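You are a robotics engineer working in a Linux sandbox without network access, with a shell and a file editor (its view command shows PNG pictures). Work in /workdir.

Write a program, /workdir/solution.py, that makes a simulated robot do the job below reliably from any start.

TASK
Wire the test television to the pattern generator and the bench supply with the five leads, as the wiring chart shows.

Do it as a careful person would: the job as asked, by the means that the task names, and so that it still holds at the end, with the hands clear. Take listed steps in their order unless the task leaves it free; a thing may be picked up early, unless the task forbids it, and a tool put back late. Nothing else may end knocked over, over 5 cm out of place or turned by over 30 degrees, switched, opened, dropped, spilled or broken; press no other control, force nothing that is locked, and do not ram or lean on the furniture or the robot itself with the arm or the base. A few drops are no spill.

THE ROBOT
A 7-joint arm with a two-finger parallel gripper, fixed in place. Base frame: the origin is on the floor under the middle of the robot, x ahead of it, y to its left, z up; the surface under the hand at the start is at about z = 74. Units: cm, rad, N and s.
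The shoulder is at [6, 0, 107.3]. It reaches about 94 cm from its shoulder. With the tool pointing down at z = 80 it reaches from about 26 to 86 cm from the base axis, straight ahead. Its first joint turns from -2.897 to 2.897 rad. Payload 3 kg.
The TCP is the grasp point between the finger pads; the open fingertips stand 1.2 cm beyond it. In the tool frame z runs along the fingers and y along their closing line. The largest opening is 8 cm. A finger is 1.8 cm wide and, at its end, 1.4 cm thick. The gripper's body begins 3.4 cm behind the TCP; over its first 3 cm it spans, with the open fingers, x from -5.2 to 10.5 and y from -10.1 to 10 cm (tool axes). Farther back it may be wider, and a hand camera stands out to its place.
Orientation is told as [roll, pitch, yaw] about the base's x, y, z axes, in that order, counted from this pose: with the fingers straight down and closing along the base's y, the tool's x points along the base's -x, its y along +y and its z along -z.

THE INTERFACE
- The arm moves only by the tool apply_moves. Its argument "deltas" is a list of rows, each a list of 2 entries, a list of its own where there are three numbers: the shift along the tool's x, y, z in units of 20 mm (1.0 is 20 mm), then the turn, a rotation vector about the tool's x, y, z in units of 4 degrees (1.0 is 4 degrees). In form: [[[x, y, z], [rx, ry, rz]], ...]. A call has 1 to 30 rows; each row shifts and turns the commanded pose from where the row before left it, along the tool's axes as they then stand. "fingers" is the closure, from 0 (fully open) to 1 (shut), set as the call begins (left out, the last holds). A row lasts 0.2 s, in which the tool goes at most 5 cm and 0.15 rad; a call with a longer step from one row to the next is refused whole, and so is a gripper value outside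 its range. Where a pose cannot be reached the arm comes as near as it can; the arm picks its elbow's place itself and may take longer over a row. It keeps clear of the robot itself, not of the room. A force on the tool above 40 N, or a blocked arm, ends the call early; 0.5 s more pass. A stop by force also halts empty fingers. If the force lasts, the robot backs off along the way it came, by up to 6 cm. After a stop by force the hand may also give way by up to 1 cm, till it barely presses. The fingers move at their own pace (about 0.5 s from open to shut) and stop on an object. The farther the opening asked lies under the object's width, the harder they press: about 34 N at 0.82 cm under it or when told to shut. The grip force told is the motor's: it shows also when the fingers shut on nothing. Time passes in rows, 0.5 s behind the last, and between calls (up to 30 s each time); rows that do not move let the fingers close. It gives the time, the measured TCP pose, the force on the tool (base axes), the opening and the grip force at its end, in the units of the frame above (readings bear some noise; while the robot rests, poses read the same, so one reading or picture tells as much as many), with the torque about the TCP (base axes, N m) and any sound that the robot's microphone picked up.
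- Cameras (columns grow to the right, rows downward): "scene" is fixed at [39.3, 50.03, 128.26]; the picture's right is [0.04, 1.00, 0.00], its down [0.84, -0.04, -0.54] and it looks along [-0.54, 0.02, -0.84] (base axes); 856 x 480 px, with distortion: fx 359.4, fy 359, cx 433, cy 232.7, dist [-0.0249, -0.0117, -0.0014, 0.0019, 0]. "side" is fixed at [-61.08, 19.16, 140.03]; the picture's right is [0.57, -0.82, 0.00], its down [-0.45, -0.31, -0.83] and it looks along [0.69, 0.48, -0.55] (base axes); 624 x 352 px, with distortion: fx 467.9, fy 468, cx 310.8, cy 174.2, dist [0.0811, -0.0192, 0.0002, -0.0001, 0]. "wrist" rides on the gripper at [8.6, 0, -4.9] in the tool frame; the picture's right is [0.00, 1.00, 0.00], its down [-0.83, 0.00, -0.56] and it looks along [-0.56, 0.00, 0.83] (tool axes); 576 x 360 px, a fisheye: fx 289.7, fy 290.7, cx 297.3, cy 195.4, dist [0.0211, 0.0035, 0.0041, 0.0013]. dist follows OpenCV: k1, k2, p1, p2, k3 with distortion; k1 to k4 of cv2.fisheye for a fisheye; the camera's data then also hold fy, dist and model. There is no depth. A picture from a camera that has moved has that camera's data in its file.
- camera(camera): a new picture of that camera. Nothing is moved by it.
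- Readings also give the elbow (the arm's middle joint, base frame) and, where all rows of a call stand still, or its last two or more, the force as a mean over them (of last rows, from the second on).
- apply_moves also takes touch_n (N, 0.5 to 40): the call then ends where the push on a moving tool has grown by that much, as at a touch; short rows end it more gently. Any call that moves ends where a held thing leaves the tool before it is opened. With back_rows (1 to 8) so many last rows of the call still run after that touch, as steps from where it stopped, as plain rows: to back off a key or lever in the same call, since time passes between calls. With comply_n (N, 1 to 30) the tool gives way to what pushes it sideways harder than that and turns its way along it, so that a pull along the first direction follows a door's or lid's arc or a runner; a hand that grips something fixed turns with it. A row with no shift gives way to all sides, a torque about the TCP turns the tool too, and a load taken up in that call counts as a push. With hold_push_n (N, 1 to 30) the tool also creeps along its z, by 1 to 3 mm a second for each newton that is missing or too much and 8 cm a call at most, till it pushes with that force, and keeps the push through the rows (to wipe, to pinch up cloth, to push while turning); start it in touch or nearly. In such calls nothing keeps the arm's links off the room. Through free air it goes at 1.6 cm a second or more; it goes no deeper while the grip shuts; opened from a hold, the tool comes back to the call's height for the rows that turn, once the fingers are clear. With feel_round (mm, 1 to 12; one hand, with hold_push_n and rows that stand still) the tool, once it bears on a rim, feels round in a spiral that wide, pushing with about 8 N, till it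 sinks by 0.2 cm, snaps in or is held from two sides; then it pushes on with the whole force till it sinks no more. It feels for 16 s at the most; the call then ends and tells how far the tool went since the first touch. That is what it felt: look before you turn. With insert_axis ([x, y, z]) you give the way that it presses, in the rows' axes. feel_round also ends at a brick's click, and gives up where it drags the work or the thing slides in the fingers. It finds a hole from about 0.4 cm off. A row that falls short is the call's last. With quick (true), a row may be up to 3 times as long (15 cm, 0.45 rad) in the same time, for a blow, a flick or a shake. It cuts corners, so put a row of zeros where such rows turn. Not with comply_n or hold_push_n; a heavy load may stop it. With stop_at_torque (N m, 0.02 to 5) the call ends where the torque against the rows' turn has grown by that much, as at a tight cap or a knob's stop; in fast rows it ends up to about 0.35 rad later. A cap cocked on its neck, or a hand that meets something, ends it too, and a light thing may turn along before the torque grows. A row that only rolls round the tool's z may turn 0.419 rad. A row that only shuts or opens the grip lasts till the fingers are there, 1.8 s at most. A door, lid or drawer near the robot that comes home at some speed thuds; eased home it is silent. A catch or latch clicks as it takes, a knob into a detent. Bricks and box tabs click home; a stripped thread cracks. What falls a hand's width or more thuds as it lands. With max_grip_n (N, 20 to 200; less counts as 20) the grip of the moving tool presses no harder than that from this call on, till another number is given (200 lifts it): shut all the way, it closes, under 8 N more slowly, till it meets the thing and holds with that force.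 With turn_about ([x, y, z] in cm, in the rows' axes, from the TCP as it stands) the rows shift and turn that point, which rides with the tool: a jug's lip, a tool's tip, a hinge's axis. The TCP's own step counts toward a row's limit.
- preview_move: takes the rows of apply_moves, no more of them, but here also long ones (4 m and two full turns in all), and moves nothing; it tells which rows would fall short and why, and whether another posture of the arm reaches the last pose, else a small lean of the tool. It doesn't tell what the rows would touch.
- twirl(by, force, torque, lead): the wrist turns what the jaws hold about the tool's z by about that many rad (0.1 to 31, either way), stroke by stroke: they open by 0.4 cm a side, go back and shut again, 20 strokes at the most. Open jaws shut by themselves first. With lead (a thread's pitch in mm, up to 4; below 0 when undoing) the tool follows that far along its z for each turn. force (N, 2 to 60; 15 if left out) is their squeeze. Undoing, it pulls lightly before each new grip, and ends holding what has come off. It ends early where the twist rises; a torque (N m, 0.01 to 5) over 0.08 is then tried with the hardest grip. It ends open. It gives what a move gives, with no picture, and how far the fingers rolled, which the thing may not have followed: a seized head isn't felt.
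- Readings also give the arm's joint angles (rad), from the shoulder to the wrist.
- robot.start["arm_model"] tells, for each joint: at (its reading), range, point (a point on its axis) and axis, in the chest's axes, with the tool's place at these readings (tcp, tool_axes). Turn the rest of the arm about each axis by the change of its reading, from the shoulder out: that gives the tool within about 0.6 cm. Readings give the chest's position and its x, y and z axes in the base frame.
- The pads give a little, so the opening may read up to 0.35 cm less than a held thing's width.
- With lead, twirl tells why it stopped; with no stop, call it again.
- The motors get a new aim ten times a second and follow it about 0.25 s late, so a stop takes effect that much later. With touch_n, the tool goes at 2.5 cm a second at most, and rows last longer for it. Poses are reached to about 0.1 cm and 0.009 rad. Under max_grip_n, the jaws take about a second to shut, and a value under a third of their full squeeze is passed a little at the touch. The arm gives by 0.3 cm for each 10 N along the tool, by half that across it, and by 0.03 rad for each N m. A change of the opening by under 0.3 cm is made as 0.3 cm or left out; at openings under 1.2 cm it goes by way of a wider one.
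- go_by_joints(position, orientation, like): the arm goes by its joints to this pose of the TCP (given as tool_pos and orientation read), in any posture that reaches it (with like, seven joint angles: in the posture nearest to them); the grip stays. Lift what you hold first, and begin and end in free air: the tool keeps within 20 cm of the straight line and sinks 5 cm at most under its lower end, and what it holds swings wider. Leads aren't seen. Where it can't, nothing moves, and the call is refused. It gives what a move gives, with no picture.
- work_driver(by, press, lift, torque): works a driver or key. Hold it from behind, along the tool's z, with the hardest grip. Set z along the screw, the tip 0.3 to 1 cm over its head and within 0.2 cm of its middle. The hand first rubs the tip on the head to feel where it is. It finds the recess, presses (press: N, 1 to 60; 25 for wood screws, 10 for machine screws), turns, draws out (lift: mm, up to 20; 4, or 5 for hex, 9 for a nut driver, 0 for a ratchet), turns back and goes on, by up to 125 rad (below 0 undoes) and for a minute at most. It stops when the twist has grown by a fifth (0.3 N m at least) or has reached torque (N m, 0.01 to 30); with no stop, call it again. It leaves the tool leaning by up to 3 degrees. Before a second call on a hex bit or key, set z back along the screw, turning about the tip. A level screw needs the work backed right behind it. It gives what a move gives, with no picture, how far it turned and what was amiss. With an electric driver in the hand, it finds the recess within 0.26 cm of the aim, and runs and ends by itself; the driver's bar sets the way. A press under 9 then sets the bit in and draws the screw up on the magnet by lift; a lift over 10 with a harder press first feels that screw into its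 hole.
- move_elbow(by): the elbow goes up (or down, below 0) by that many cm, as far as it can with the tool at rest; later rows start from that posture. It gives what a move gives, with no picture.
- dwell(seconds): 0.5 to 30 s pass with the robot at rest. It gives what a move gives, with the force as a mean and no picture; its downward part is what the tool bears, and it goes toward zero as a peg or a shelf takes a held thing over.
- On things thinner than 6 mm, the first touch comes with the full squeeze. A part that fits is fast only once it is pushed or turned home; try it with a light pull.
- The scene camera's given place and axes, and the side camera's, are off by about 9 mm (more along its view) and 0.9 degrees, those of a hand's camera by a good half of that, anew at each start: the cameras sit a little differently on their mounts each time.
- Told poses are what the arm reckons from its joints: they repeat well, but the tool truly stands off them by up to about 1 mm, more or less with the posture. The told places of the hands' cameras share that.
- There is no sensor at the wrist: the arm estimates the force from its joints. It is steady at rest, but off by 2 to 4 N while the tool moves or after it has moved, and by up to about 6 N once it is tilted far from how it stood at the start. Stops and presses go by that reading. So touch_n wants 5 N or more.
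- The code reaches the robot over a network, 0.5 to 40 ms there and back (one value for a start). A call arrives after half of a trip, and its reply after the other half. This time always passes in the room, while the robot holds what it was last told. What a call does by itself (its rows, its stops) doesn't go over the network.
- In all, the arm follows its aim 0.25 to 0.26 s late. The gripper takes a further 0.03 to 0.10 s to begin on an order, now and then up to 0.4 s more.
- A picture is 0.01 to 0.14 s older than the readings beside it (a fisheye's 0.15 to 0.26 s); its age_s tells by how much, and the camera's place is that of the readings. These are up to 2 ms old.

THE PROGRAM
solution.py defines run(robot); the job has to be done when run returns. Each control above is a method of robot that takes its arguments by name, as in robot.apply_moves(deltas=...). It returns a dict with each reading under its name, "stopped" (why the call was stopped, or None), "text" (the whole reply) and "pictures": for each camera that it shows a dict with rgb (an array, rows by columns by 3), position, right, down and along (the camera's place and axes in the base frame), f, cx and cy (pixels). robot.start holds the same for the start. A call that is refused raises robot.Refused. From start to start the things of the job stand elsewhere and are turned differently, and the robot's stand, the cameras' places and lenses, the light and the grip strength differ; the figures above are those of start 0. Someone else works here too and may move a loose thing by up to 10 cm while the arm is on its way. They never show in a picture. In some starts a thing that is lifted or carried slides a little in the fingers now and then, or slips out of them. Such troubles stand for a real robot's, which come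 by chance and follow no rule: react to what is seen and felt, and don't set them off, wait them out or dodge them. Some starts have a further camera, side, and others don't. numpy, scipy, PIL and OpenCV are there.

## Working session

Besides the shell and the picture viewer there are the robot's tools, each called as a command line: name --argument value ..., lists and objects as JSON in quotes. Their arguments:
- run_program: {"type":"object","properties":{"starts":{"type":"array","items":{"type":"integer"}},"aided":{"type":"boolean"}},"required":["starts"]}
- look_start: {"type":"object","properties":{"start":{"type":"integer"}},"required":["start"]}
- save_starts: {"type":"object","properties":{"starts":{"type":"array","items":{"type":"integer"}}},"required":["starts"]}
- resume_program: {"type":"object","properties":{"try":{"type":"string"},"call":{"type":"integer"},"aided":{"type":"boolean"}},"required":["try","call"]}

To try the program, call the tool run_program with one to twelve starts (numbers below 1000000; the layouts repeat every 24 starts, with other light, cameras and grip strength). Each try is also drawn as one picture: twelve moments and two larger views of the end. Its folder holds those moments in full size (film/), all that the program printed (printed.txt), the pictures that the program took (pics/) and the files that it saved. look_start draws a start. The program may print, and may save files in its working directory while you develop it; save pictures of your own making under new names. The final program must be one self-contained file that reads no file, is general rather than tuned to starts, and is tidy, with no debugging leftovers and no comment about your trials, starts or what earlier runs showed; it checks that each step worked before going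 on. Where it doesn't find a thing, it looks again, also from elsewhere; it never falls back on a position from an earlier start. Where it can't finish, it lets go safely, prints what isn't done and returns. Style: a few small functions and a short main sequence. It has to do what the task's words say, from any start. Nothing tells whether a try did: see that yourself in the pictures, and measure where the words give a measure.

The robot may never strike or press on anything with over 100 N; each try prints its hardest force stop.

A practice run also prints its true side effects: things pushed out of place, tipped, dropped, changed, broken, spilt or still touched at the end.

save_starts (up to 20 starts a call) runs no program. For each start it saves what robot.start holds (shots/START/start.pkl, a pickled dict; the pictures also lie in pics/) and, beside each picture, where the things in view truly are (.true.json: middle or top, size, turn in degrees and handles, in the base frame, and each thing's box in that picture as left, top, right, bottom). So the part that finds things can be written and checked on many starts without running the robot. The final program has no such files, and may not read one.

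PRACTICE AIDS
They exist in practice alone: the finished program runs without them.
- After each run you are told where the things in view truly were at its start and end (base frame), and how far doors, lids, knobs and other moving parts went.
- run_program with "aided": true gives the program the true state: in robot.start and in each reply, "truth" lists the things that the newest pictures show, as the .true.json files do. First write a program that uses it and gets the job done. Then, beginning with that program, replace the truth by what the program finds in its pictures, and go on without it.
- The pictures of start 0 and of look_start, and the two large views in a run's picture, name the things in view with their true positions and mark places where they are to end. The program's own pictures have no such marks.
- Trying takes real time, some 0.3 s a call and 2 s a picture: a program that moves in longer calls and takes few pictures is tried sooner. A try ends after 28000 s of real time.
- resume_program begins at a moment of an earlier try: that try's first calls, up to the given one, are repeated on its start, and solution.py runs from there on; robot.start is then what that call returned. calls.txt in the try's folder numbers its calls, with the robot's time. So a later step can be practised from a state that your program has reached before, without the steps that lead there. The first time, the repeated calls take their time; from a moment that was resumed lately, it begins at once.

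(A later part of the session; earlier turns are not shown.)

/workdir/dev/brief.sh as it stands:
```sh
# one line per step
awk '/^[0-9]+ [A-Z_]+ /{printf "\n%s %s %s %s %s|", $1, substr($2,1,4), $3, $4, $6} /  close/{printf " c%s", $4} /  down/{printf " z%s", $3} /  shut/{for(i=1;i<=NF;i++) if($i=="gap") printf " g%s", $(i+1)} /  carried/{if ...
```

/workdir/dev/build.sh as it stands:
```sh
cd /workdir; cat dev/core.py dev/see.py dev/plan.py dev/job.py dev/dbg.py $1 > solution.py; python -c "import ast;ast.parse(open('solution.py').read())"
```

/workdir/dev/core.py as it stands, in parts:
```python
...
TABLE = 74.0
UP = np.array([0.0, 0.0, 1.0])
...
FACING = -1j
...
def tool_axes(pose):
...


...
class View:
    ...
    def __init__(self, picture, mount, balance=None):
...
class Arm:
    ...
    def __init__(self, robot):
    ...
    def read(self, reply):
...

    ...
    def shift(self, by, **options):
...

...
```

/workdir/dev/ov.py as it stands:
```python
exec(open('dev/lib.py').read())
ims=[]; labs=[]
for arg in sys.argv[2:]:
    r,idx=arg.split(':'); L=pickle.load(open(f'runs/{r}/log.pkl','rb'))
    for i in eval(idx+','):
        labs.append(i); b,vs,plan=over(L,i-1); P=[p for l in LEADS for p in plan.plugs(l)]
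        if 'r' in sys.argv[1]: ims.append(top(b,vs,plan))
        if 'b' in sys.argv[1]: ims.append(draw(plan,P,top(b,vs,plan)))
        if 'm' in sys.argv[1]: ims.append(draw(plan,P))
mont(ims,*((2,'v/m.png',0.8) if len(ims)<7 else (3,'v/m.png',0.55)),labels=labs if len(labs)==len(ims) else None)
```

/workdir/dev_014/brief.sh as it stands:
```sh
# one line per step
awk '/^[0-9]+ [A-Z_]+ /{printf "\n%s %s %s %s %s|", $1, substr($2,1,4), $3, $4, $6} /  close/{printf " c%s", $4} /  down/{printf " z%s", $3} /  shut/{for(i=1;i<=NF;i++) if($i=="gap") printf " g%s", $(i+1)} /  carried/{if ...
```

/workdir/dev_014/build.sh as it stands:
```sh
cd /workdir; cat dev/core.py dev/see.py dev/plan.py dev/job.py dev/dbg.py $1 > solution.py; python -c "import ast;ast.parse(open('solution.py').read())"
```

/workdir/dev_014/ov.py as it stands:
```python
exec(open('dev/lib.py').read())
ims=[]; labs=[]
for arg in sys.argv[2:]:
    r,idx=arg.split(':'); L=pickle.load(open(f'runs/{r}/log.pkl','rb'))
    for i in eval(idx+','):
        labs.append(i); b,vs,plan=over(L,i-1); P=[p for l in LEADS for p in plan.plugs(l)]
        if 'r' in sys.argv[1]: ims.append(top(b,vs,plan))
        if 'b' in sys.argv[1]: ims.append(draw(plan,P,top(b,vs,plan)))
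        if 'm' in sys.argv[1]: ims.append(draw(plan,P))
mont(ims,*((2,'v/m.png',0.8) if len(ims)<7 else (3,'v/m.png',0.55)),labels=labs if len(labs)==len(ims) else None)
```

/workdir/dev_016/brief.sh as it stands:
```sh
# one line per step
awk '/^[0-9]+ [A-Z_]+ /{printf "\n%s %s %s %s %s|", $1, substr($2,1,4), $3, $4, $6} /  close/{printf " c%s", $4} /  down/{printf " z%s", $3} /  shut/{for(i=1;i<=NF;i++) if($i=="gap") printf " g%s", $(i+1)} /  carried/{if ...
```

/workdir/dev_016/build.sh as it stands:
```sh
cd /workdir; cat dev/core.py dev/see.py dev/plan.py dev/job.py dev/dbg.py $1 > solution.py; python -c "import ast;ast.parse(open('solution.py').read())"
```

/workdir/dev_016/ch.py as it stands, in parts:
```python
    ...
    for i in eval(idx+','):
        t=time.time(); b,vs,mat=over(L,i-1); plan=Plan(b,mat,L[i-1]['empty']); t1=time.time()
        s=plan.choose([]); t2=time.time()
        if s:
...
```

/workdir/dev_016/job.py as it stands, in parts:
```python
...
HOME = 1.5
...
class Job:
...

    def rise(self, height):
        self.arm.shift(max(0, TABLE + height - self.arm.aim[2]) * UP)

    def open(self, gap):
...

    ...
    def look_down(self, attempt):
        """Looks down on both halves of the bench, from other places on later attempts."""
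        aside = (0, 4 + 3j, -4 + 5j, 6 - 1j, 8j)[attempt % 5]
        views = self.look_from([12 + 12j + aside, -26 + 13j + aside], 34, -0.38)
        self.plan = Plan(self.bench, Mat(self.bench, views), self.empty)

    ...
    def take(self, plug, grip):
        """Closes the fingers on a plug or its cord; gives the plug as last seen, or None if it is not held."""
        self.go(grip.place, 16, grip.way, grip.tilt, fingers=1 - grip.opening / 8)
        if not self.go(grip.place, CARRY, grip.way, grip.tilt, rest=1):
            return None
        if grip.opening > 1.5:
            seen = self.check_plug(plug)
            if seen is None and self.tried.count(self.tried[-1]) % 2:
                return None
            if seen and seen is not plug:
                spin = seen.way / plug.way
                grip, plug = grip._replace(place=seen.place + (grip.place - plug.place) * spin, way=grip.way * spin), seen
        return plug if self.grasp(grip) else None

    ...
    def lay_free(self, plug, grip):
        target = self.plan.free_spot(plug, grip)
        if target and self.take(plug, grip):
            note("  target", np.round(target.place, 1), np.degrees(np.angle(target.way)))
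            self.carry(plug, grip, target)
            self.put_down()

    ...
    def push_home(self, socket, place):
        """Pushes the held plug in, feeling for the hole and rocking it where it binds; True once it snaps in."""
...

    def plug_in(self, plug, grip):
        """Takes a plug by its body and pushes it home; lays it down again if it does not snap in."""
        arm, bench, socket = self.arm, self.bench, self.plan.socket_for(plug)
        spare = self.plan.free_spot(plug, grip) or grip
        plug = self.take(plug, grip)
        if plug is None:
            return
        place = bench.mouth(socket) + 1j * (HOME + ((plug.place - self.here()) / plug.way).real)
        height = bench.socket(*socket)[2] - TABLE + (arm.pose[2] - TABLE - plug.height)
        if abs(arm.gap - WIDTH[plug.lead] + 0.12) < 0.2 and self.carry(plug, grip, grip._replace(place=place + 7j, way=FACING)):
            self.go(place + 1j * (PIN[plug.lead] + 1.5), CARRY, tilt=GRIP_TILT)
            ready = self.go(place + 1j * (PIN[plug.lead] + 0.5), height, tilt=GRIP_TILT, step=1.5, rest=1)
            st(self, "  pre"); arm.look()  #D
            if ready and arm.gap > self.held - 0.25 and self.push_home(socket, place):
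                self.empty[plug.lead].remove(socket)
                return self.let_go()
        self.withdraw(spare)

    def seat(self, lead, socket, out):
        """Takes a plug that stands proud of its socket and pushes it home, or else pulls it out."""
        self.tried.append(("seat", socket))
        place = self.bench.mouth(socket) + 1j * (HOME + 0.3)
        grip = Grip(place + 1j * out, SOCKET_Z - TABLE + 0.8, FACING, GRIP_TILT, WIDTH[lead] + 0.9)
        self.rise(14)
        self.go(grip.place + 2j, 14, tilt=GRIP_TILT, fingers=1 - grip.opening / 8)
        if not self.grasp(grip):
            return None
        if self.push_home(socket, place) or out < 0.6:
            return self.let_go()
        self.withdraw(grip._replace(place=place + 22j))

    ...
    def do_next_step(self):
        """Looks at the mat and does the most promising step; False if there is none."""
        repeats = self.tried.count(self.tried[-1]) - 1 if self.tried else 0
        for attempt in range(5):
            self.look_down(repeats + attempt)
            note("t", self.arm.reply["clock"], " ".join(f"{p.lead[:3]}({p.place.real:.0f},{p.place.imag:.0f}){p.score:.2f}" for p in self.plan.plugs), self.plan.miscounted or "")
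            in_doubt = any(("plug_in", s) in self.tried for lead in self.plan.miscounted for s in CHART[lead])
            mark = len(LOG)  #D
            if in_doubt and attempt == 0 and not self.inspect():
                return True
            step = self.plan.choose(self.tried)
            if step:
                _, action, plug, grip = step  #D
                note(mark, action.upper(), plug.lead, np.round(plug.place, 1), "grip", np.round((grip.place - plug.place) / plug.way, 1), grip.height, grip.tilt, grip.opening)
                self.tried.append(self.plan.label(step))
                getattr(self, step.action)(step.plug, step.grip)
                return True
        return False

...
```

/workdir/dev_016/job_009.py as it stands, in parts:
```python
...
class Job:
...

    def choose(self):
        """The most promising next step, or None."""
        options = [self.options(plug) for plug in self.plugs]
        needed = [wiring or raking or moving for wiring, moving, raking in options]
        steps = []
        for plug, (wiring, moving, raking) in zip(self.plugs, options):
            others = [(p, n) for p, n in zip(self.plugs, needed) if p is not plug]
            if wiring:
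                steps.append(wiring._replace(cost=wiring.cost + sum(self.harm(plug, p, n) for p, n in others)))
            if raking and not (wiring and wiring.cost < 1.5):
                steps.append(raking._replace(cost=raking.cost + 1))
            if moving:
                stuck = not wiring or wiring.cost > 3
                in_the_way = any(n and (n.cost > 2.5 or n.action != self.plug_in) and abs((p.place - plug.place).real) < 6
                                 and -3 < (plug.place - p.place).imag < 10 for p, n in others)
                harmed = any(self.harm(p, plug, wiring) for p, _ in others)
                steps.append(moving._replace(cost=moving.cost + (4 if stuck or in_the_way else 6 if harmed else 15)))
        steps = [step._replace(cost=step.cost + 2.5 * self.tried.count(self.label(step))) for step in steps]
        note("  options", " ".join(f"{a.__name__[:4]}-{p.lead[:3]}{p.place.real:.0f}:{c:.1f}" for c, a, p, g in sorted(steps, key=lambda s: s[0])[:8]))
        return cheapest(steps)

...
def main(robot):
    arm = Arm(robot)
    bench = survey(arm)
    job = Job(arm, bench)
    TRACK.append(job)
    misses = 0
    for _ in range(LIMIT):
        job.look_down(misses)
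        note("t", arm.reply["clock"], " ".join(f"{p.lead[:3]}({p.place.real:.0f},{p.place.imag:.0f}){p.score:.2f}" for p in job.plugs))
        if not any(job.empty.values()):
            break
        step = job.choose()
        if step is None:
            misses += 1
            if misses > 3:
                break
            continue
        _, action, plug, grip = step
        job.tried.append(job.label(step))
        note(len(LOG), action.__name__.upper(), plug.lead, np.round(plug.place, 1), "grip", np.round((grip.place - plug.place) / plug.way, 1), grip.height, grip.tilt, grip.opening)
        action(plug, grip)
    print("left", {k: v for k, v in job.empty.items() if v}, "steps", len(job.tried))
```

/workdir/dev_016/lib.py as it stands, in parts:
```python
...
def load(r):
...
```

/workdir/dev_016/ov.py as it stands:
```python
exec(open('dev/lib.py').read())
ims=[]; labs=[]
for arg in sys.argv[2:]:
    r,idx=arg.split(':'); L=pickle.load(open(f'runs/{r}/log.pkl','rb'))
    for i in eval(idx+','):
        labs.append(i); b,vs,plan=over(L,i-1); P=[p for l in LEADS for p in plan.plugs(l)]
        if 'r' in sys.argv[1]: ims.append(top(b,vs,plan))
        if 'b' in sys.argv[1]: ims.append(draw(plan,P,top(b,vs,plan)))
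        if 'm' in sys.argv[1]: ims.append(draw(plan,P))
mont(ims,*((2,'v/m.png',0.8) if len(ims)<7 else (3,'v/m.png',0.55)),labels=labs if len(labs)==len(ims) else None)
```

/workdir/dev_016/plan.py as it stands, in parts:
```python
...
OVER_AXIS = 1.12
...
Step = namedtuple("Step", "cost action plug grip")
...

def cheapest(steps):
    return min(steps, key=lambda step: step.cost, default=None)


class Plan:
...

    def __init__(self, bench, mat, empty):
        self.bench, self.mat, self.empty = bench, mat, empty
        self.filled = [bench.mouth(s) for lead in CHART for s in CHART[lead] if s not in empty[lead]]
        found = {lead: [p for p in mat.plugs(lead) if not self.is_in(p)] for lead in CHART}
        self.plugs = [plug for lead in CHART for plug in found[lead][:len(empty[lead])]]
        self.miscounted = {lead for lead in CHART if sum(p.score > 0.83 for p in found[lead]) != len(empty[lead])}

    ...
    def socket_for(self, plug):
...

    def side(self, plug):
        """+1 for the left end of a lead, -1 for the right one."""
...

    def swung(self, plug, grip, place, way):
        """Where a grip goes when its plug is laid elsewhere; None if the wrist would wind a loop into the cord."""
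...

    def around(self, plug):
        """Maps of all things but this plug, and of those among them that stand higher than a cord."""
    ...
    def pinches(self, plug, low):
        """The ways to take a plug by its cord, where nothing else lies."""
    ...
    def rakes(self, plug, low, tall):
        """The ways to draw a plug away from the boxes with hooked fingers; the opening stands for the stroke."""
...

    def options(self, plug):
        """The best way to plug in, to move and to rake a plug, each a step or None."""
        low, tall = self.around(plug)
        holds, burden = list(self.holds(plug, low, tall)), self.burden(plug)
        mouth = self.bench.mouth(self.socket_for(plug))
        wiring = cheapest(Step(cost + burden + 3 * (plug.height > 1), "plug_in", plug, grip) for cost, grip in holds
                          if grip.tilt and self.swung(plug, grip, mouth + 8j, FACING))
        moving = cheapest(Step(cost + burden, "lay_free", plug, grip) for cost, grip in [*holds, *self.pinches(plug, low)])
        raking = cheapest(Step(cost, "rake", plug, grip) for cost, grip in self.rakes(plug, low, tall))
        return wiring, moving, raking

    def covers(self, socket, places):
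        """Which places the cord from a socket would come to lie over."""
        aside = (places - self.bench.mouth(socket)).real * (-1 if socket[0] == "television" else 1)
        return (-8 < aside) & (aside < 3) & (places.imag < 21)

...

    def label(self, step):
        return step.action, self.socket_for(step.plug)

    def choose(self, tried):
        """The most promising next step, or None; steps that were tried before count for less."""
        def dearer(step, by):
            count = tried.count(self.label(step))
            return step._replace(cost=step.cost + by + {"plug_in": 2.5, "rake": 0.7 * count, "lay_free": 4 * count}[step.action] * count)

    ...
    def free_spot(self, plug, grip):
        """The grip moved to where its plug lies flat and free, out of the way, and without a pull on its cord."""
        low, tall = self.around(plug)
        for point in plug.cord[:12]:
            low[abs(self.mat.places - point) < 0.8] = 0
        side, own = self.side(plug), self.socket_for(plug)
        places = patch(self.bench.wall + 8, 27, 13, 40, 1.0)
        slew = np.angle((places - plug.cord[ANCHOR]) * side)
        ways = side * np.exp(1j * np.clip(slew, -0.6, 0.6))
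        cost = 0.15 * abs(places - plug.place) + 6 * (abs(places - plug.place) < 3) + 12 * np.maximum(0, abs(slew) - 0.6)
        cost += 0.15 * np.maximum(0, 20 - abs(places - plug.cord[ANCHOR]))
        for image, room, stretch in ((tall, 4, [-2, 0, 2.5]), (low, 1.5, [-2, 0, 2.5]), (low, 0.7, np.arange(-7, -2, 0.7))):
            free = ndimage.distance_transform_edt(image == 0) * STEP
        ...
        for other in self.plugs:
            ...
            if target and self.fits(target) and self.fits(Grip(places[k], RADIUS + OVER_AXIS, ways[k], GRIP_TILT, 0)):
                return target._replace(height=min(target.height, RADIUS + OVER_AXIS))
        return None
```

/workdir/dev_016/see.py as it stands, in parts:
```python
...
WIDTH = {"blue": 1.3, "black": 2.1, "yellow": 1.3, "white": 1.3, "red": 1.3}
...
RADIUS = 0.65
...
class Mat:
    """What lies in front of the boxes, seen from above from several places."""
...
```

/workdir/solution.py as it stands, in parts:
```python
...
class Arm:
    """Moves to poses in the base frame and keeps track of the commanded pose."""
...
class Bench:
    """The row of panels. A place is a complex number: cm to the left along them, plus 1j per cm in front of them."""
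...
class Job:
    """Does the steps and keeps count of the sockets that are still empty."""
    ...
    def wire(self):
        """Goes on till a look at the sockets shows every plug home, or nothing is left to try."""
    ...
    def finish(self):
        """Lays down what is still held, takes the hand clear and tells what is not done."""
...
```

resume_program --try "017_start67" --call 483 --aided true

```text
start 67: the program ran to its end; ended at 840 s after 42 calls; force stops 0; side effects: none; picture: runs/020_start67/film.png
truly, at the start (base frame, cm): blue power lead middle [52.2, 40.3, 74.3]; blue power plug middle [33.5, 57.7, 74.6], turned 47.0 degrees; blue power plug middle [71.0, 23.2, 74.6], turned -133.0 degrees; black digital lead middle [58.3, 44.4, 74.3]; black digital plug middle [41.2, 63.2, 74.6], turned 42.0 degrees; black digital plug middle [75.4, 25.5, 74.6], turned -138.0 degrees; yellow video lead middle [45.7, 29.1, 74.3]; yellow video plug middle [25.5, 45.0, 74.6], turned 52.0 degrees; yellow video plug middle [65.9, 13.2, 74.6], turned -128.0 degrees; white audio lead middle [65.7, 32.7, 74.3]; white audio plug middle [48.6, 51.9, 74.6], turned 42.0 degrees; white audio plug middle [83.0, 13.7, 74.6], turned -138.0 degrees; red audio lead middle [52.7, 33.1, 74.3]; red audio plug middle [33.4, 50.1, 74.6], turned 49.0 degrees; red audio plug middle [72.2, 16.4, 74.6], turned -131.0 degrees
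truly, at the end (base frame, cm): blue power lead middle [51.2, 42.7, 75.9]; blue power plug middle [47.6, 60.8, 78.5], turned -45.0 degrees; blue power plug middle [69.3, 39.1, 78.5], turned -45.0 degrees; black digital lead middle [56.0, 37.8, 76.7]; black digital plug middle [52.8, 55.5, 78.5], turned -44.0 degrees; black digital plug middle [74.6, 33.8, 78.5], turned -45.0 degrees; yellow video lead middle [60.9, 31.7, 76.3]; yellow video plug middle [58.3, 50.5, 78.5], turned -45.0 degrees; yellow video plug middle [77.4, 31.4, 78.5], turned -45.0 degrees; white audio lead middle [62.4, 29.5, 76.1]; white audio plug middle [60.9, 47.9, 78.5], turned 135.0 degrees; white audio plug middle [80.0, 28.8, 78.5], turned 135.0 degrees; red audio lead middle [64.0, 29.0, 75.9]; red audio plug middle [63.5, 45.3, 78.5], turned -45.0 degrees; red audio plug middle [82.6, 26.2, 78.5], turned -45.0 degrees
start [{'centre': [56.8, 13.7, 75.0], 'yaw': 142.0, 'tilt': 90, 'size': [2.1, 1.3, 4.9]}]
 gap 1.25
sweep [{'centre': [55.3, 13.2, 74.6], 'yaw': 161.0, 'tilt': 90, 'size': [2.1, 1.3, 4.9]}]
```

```bash
cd /workdir && sh dev/brief.sh runs/017_start70 | cut -c1-100 | sed -n '6,27p'; grep -A16 "^61 PLUG" runs/016_start50/notes.txt | grep -v short | cut -c1-100;  python dev/ov.py b 017_start70:12,31,34,46,64,77
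```

```text
21 LAY_ blue (23.9+15.7j) (-0.3+0j)| c0.99 z1.6 g1.17
24 PLUG red (13.9+17.2j) (-0.3+0j)| c0.99 z1.53 g1.17 SNAP (0.07+0.29j)
28 LAY_ white (-40+8.1j) (-0-2.3j)| c0.98 z1.58 g1.17
31 PLUG blue (20.9+25.2j) (-0.3+0j)| c0.99 z1.73 g1.17 SNAP (0.03+0.08j)
35 RAKE blue (-24.7+9.3j) (-3.6+1.2j)| z1.56
37 LAY_ yellow (-32.2+23.4j) (-0.3-0j)| c0.99 z1.74 g1.13
40 LAY_ red (-37.2+14.1j) (-0.3-0j)| c0.99 z1.63 g1.17
43 LAY_ white (-40.4+22.5j) (-0.3+0j)| c0.98 z1.72 g1.17
46 LAY_ black (22.8+11j) (-0.3-0j)| c0.96 z1.61 g2.03
49 LAY_ red (-36.6+17.1j) (-0.3+0j)| c0.99 z1.76 g1.17
52 LAY_ black (19.3+23j) (-0.3-0j)| c0.97 z1.66 g2.03
55 LAY_ yellow (-29.4+23.1j) (-0.3+0j)| c0.99 z1.91 g1.13
60 LAY_ white (-41.2+26.2j) (-0.3-0j)| c0.98 z1.9 g1.13
65 LAY_ black (-25.6+14.1j) (-14.3+0.1j)| z1.57 g0.27
69 PLUG red (-37+19.7j) (-0.3+0j)| c0.98 z1.69 g1.17 SNAP (0.03+0.03j)
73 RAKE white (7.1+8.4j) (-15-1.3j)| z1.45
77 RAKE white (7+8.7j) (-6.8-1.5j)| z1.81
81 RAKE white (6.9+8.6j) (-13.7-2.9j)| z1.49
85 RAKE white (6.4+9.5j) (2.1-1.3j)| z1.41
89 LAY_ white (7.1+10.8j) (-0.3+0j)| c0.91 z1.88 g1.17
92 PLUG white (7.3+23.2j) (-0.3-0j)| c0.93 z1.62 g1.17 SNAP (0.02+0.12j)
96 PLUG blue (-23.8+10.7j) (-0.3-0j)| c0.95 z1.71 g1.21 (0.19+0.76j) R0.08 SNAP (0.03+0.35j)
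61 PLUG_IN black (21.5+11j) grip (-0.3+0j) 1.62 0.17 3.0
  close (-0.12+0.06j) 0.84 0.94
  down (21.2+11j) 1.62 F [0 0 0] gap 3.03 
  shut (21.2+11j) 1.61 F [-1  0 -1] gap 2.01 
  carried (11.1+8.8j) 8.5 F [-1 -1 -1] gap 1.98 
  pre (11+3.2j) 5.45 F [-1  0  1] gap 1.98 
  feel (11+2.3j) 5.22 F [-9 -7 -4] gap 1.98 
  more (11+2.2j) 5.21 F [-4 -5  1] gap 1.98 row 9: F changed by as much as was aske
  rock 0.08
  feel (11+2.3j) 5.05 F [-4 -5 -1] gap 1.98 row 5: it sank and bears again, or is held from two side
  more (11+2.3j) 5.05 F [-6 -6  2] gap 1.98 row 10: F changed by as much as was ask
  rock -0.08
  feel (11+2.1j) 5.38 F [-4 -4  2] gap 1.98 row 5: it sank and bears again, or is held from two side
```

View /workdir/v/m.png

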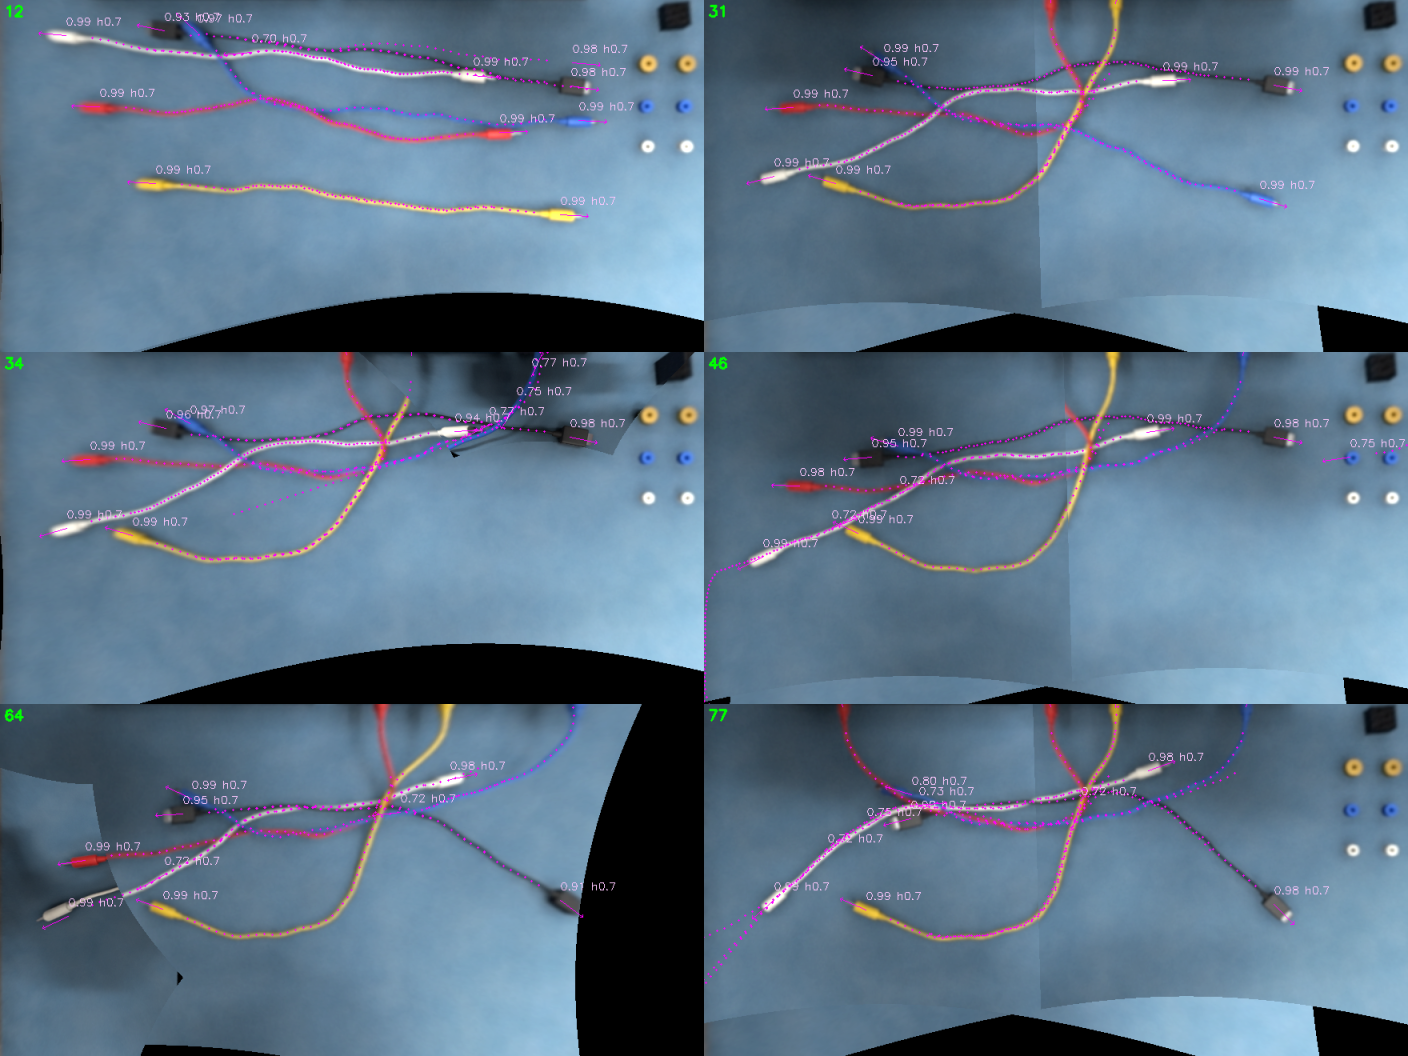

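```bash
cd /workdir && python - <<'E'
def sub(f,a,b):
    t=open(f).read(); assert t.count(a)==1,(f,a,t.count(a)); open(f,'w').write(t.replace(a,b))
C='dev/core.py'; P='dev/plan.py'; J='dev/job.py'
sub(P,'''def cheapest(steps):
    return min(steps, key=lambda step: step.cost, default=None)
''','''def cheapest(steps):
    return min(steps, key=lambda step: step.cost, default=None)
''')
sub(P,'''    def __init__(self, bench, mat, empty):
        self.bench, self.mat, self.empty = bench, mat, empty
''','''    def __init__(self, bench, mat, empty, tried):
        self.bench, self.mat, self.empty, self.tried = bench, mat, empty, tried
''')
t=open(P).read()
a=t.index('    def options(self, plug):'); b=t.index('    def covers(')
t=t[:a]+'''    def tries(self, action, plug):
        return self.tried.count((action, self.socket_for(plug)))

    def best(self, action, plug, grips):
        """The step with the cheapest of the grips, or None; chance varies a step that keeps being tried."""
        chance, spread = np.random.default_rng(len(self.tried)), 2 * max(0, self.tries(action, plug) - 2)
        return cheapest(Step(cost + spread * chance.random(), action, plug, grip) for cost, grip in grips)

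    def options(self, plug):
        """The best way to plug in, to move and to rake a plug, each a step or None."""
        low, tall = self.around(plug)
        holds, burden = list(self.holds(plug, low, tall)), self.burden(plug)
        mouth = self.bench.mouth(self.socket_for(plug))
        wiring = [(cost + burden + 3 * (plug.height > 1), grip) for cost, grip in holds
                  if grip.tilt and self.swung(plug, grip, mouth + 8j, FACING)]
        moving = [(cost + burden + 6 * (self.swung(plug, grip, mouth + 22j, self.side(plug)) is None), grip)
                  for cost, grip in [*holds, *self.pinches(plug, low)]]
        return (self.best("plug_in", plug, wiring), self.best("lay_free", plug, moving),
                self.best("rake", plug, self.rakes(plug, low, tall)))

'''+t[b:]
open(P,'w').write(t)
sub(P,'''    def label(self, step):
        return step.action, self.socket_for(step.plug)

    def choose(self, tried):''','''    def choose(self):''')
sub(P,'count = tried.count(self.label(step))','count = self.tries(step.action, step.plug)')
sub(P,'''                return target._replace(height=min(target.height, RADIUS + OVER_AXIS))
        return None''','''                return target._replace(height=min(target.height, RADIUS + OVER_AXIS))
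        return grip._replace(place=complex(np.clip(grip.place.real, -30, 18), 22))''')
sub(J,'Mat(self.bench, views), self.empty)','Mat(self.bench, views), self.empty, self.tried)')
sub(J,'if target and self.take(plug, grip):','if self.take(plug, grip):')
sub(J,'self.plan.free_spot(plug, grip) or grip','self.plan.free_spot(plug, grip)')
sub(J,'self.plan.choose(self.tried)','self.plan.choose()')
sub(J,'self.tried.append(self.plan.label(step))','self.tried.append((step.action, self.plan.socket_for(step.plug)))')
sub(J,'''    def rise(self, height):''','''    def repeats(self):
        """How often the latest step was tried before."""
        return self.tried.count(self.tried[-1]) - 1 if self.tried else 0

    def rise(self, height):''')
sub(J,'if seen is None and self.tried.count(self.tried[-1]) % 2:','if seen is None and self.repeats() % 2 == 0:')
sub(J,'''        repeats = self.tried.count(self.tried[-1]) - 1 if self.tried else 0
''','')
sub(J,'self.look_down(repeats + attempt)','self.look_down(self.repeats() + attempt)')
sub(J,'''    def plug_in(self, plug, grip):''','''    def topple(self):
        """Gets a held flat plug off its edge: lets it roll with its cord's twist, and on a repeat brushes over it."""
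        arm = self.arm
        arm.shift(2 * UP)
        self.open(3.2)
        if self.repeats() and arm.shift((TABLE + 2.7 - arm.aim[2]) * UP, step=0.3, touch_n=6):
            for by in (3, -6):
                arm.shift(by * tool_axes(arm.aim)[:, 1], step=0.4, touch_n=8)

    def plug_in(self, plug, grip):''')
sub(J,'''            return
        place = bench.mouth(socket) + 1j * (HOME''','''            return
        if arm.gap < WIDTH[plug.lead] - 0.6:
            return self.topple()
        place = bench.mouth(socket) + 1j * (HOME''')
sub(J,'pushes it home, or else pulls it out."""','pushes it home; pulls it out if that fails twice."""')
sub(J,'if self.push_home(socket, place) or out < 0.6:','if self.push_home(socket, place) or not self.repeats():')
sub('dev/ch.py',"L[i-1]['empty'])","L[i-1]['empty'],[])"); sub('dev/ch.py','choose([])','choose()')
E
sh dev/build.sh; python dev/ch.py 017_start65:76,110 017_start70:37,65; grep -n camera runs/017_start65/calls.txt | sed -n '74,77p'
```

```text
  options lay_-whi3:9.5 lay_-bla18:11.0 plug-bla18:32.6
017_start65 76 lay_free white (3.2+25.9j) (3.5+25.8j) 2.2 spot (5.7+27.8j) set() t 1.2 0.1 0.1
  options lay_-whi4:4.2
017_start65 110 lay_free white (3.8+22.5j) (4.1+22.4j) 2.2 spot (6.7+23.9j) set() t 1.1 0.0 0.1
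  options lay_-yel-32:5.2 lay_-bla23:7.7 plug-whi9:10.3 plug-blu-25:12.3 plug-bla-28:12.9 lay_-whi9:14.0 lay_-blu-25:16.3 lay_-bla-28:16.6
017_start70 37 lay_free yellow (-32.2+23.4j) (-31.9+23.5j) 2.2 spot (-28.7+23j) set() t 1.0 0.4 0.1
  options lay_-bla22:7.5 lay_-yel-28:11.5 lay_-bla-26:20.2 lay_-blu-25:23.3 plug-bla-26:24.8 plug-bla22:29.1 plug-red-38:33.0 plug-blu-25:35.8
017_start70 65 lay_free black (22+25.1j) (21.7+24.9j) 3.0 spot (24.7+24.9j) {'blue'} t 1.1 0.4 0.1
377:377 669.1 s camera
384:384 680.6 s camera
386:386 684.0 s camera
389:389 687.4 s camera
```

```bash
cd /workdir && cat > dev/mkres.sh <<'E'
# usage: mkres.sh RUN IDX  -> builds a solution.py that goes on from log entry IDX and prints the call number
cat > /workdir/dev/_res.py <<F

def main(robot):
    e=pickle.load(open('/workdir/runs/$1/log.pkl','rb'))[$2]
    arm=Arm(robot); arm.mount=e['mount']; arm.balance=e['balance']; job=Job(arm,Bench(*e['bench'])); TRACK.append(job); job.empty=e['empty']
    job.wire(); job.finish(); print('steps',len(job.tried))
F
sh /workdir/dev/build.sh dev/_res.py; grep camera /workdir/runs/$1/calls.txt | sed -n "$(($2+1))p"
E
sh dev/mkres.sh 017_start65 75
```

```text
386 684.0 s camera
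```

resume_program --try "017_start65" --call 386

```text
start 65: the program ran to its end; ended at 806 s after 72 calls; force stops 0; side effects: none; picture: runs/021_start65/film.png
truly, at the start (base frame, cm): blue power lead middle [60.6, -8.0, 74.3]; blue power plug middle [60.3, 17.5, 74.6], turned 1.0 degrees; blue power plug middle [61.1, -33.4, 74.6], turned -179.0 degrees; black digital lead middle [68.3, -14.1, 74.3]; black digital plug middle [69.0, 11.3, 74.6], turned -1.0 degrees; black digital plug middle [67.6, -39.6, 74.6], turned 178.0 degrees; yellow video lead middle [50.9, -13.7, 74.3]; yellow video plug middle [52.8, 11.9, 74.6], turned -4.0 degrees; yellow video plug middle [49.0, -39.3, 74.6], turned 176.0 degrees; white audio lead middle [70.1, -24.7, 74.3]; white audio plug middle [69.9, 1.0, 74.6], turned 2.0 degrees; white audio plug middle [70.5, -50.4, 74.6], turned -179.0 degrees; red audio lead middle [56.1, -18.1, 74.3]; red audio plug middle [57.3, 7.6, 74.6], turned -2.0 degrees; red audio plug middle [55.2, -43.8, 74.6], turned 178.0 degrees; white spacer middle [54.7, 23.1, 74.6], turned 90.0 degrees
truly, at the end (base frame, cm): blue power lead middle [61.1, -6.0, 75.9]; blue power plug middle [71.7, 9.3, 78.5], turned -90.0 degrees; blue power plug middle [71.7, -21.4, 78.5], turned -90.0 degrees; black digital lead middle [60.9, -13.7, 75.9]; black digital plug middle [71.6, 1.9, 78.5], turned -90.0 degrees; black digital plug middle [71.6, -28.8, 78.5], turned -90.0 degrees; yellow video lead middle [60.1, -19.8, 75.9]; yellow video plug middle [71.9, -5.5, 78.5], turned -90.0 degrees; yellow video plug middle [71.9, -32.5, 78.5], turned -90.0 degrees; white audio lead middle [62.5, -19.7, 76.4]; white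 audio plug middle [71.9, -9.2, 78.5], turned 90.0 degrees; white audio plug middle [71.9, -36.2, 78.5], turned 89.0 degrees; red audio lead middle [60.0, -26.2, 76.1]; red audio plug middle [71.9, -12.9, 78.5], turned -90.0 degrees; red audio plug middle [71.9, -39.9, 78.5], turned -90.0 degrees
steps 3
```

```bash
cd /workdir && sh dev/brief.sh runs/021_start65; sh dev/build.sh
```

```text
2 PLUG black (18.2+25.3j) (-0.3-0j)| c0.95 z1.64 g2.01 SNAP (0.14+0.01j)
6 LAY_ white (4.1+22.4j) (-0.3+0j)| c0.88 z1.37 g1.16
9 PLUG white (8.1+25j) (-0.3-0j)| c0.84 z1.68 g1.14 SNAP (0.1-0.5j)
```

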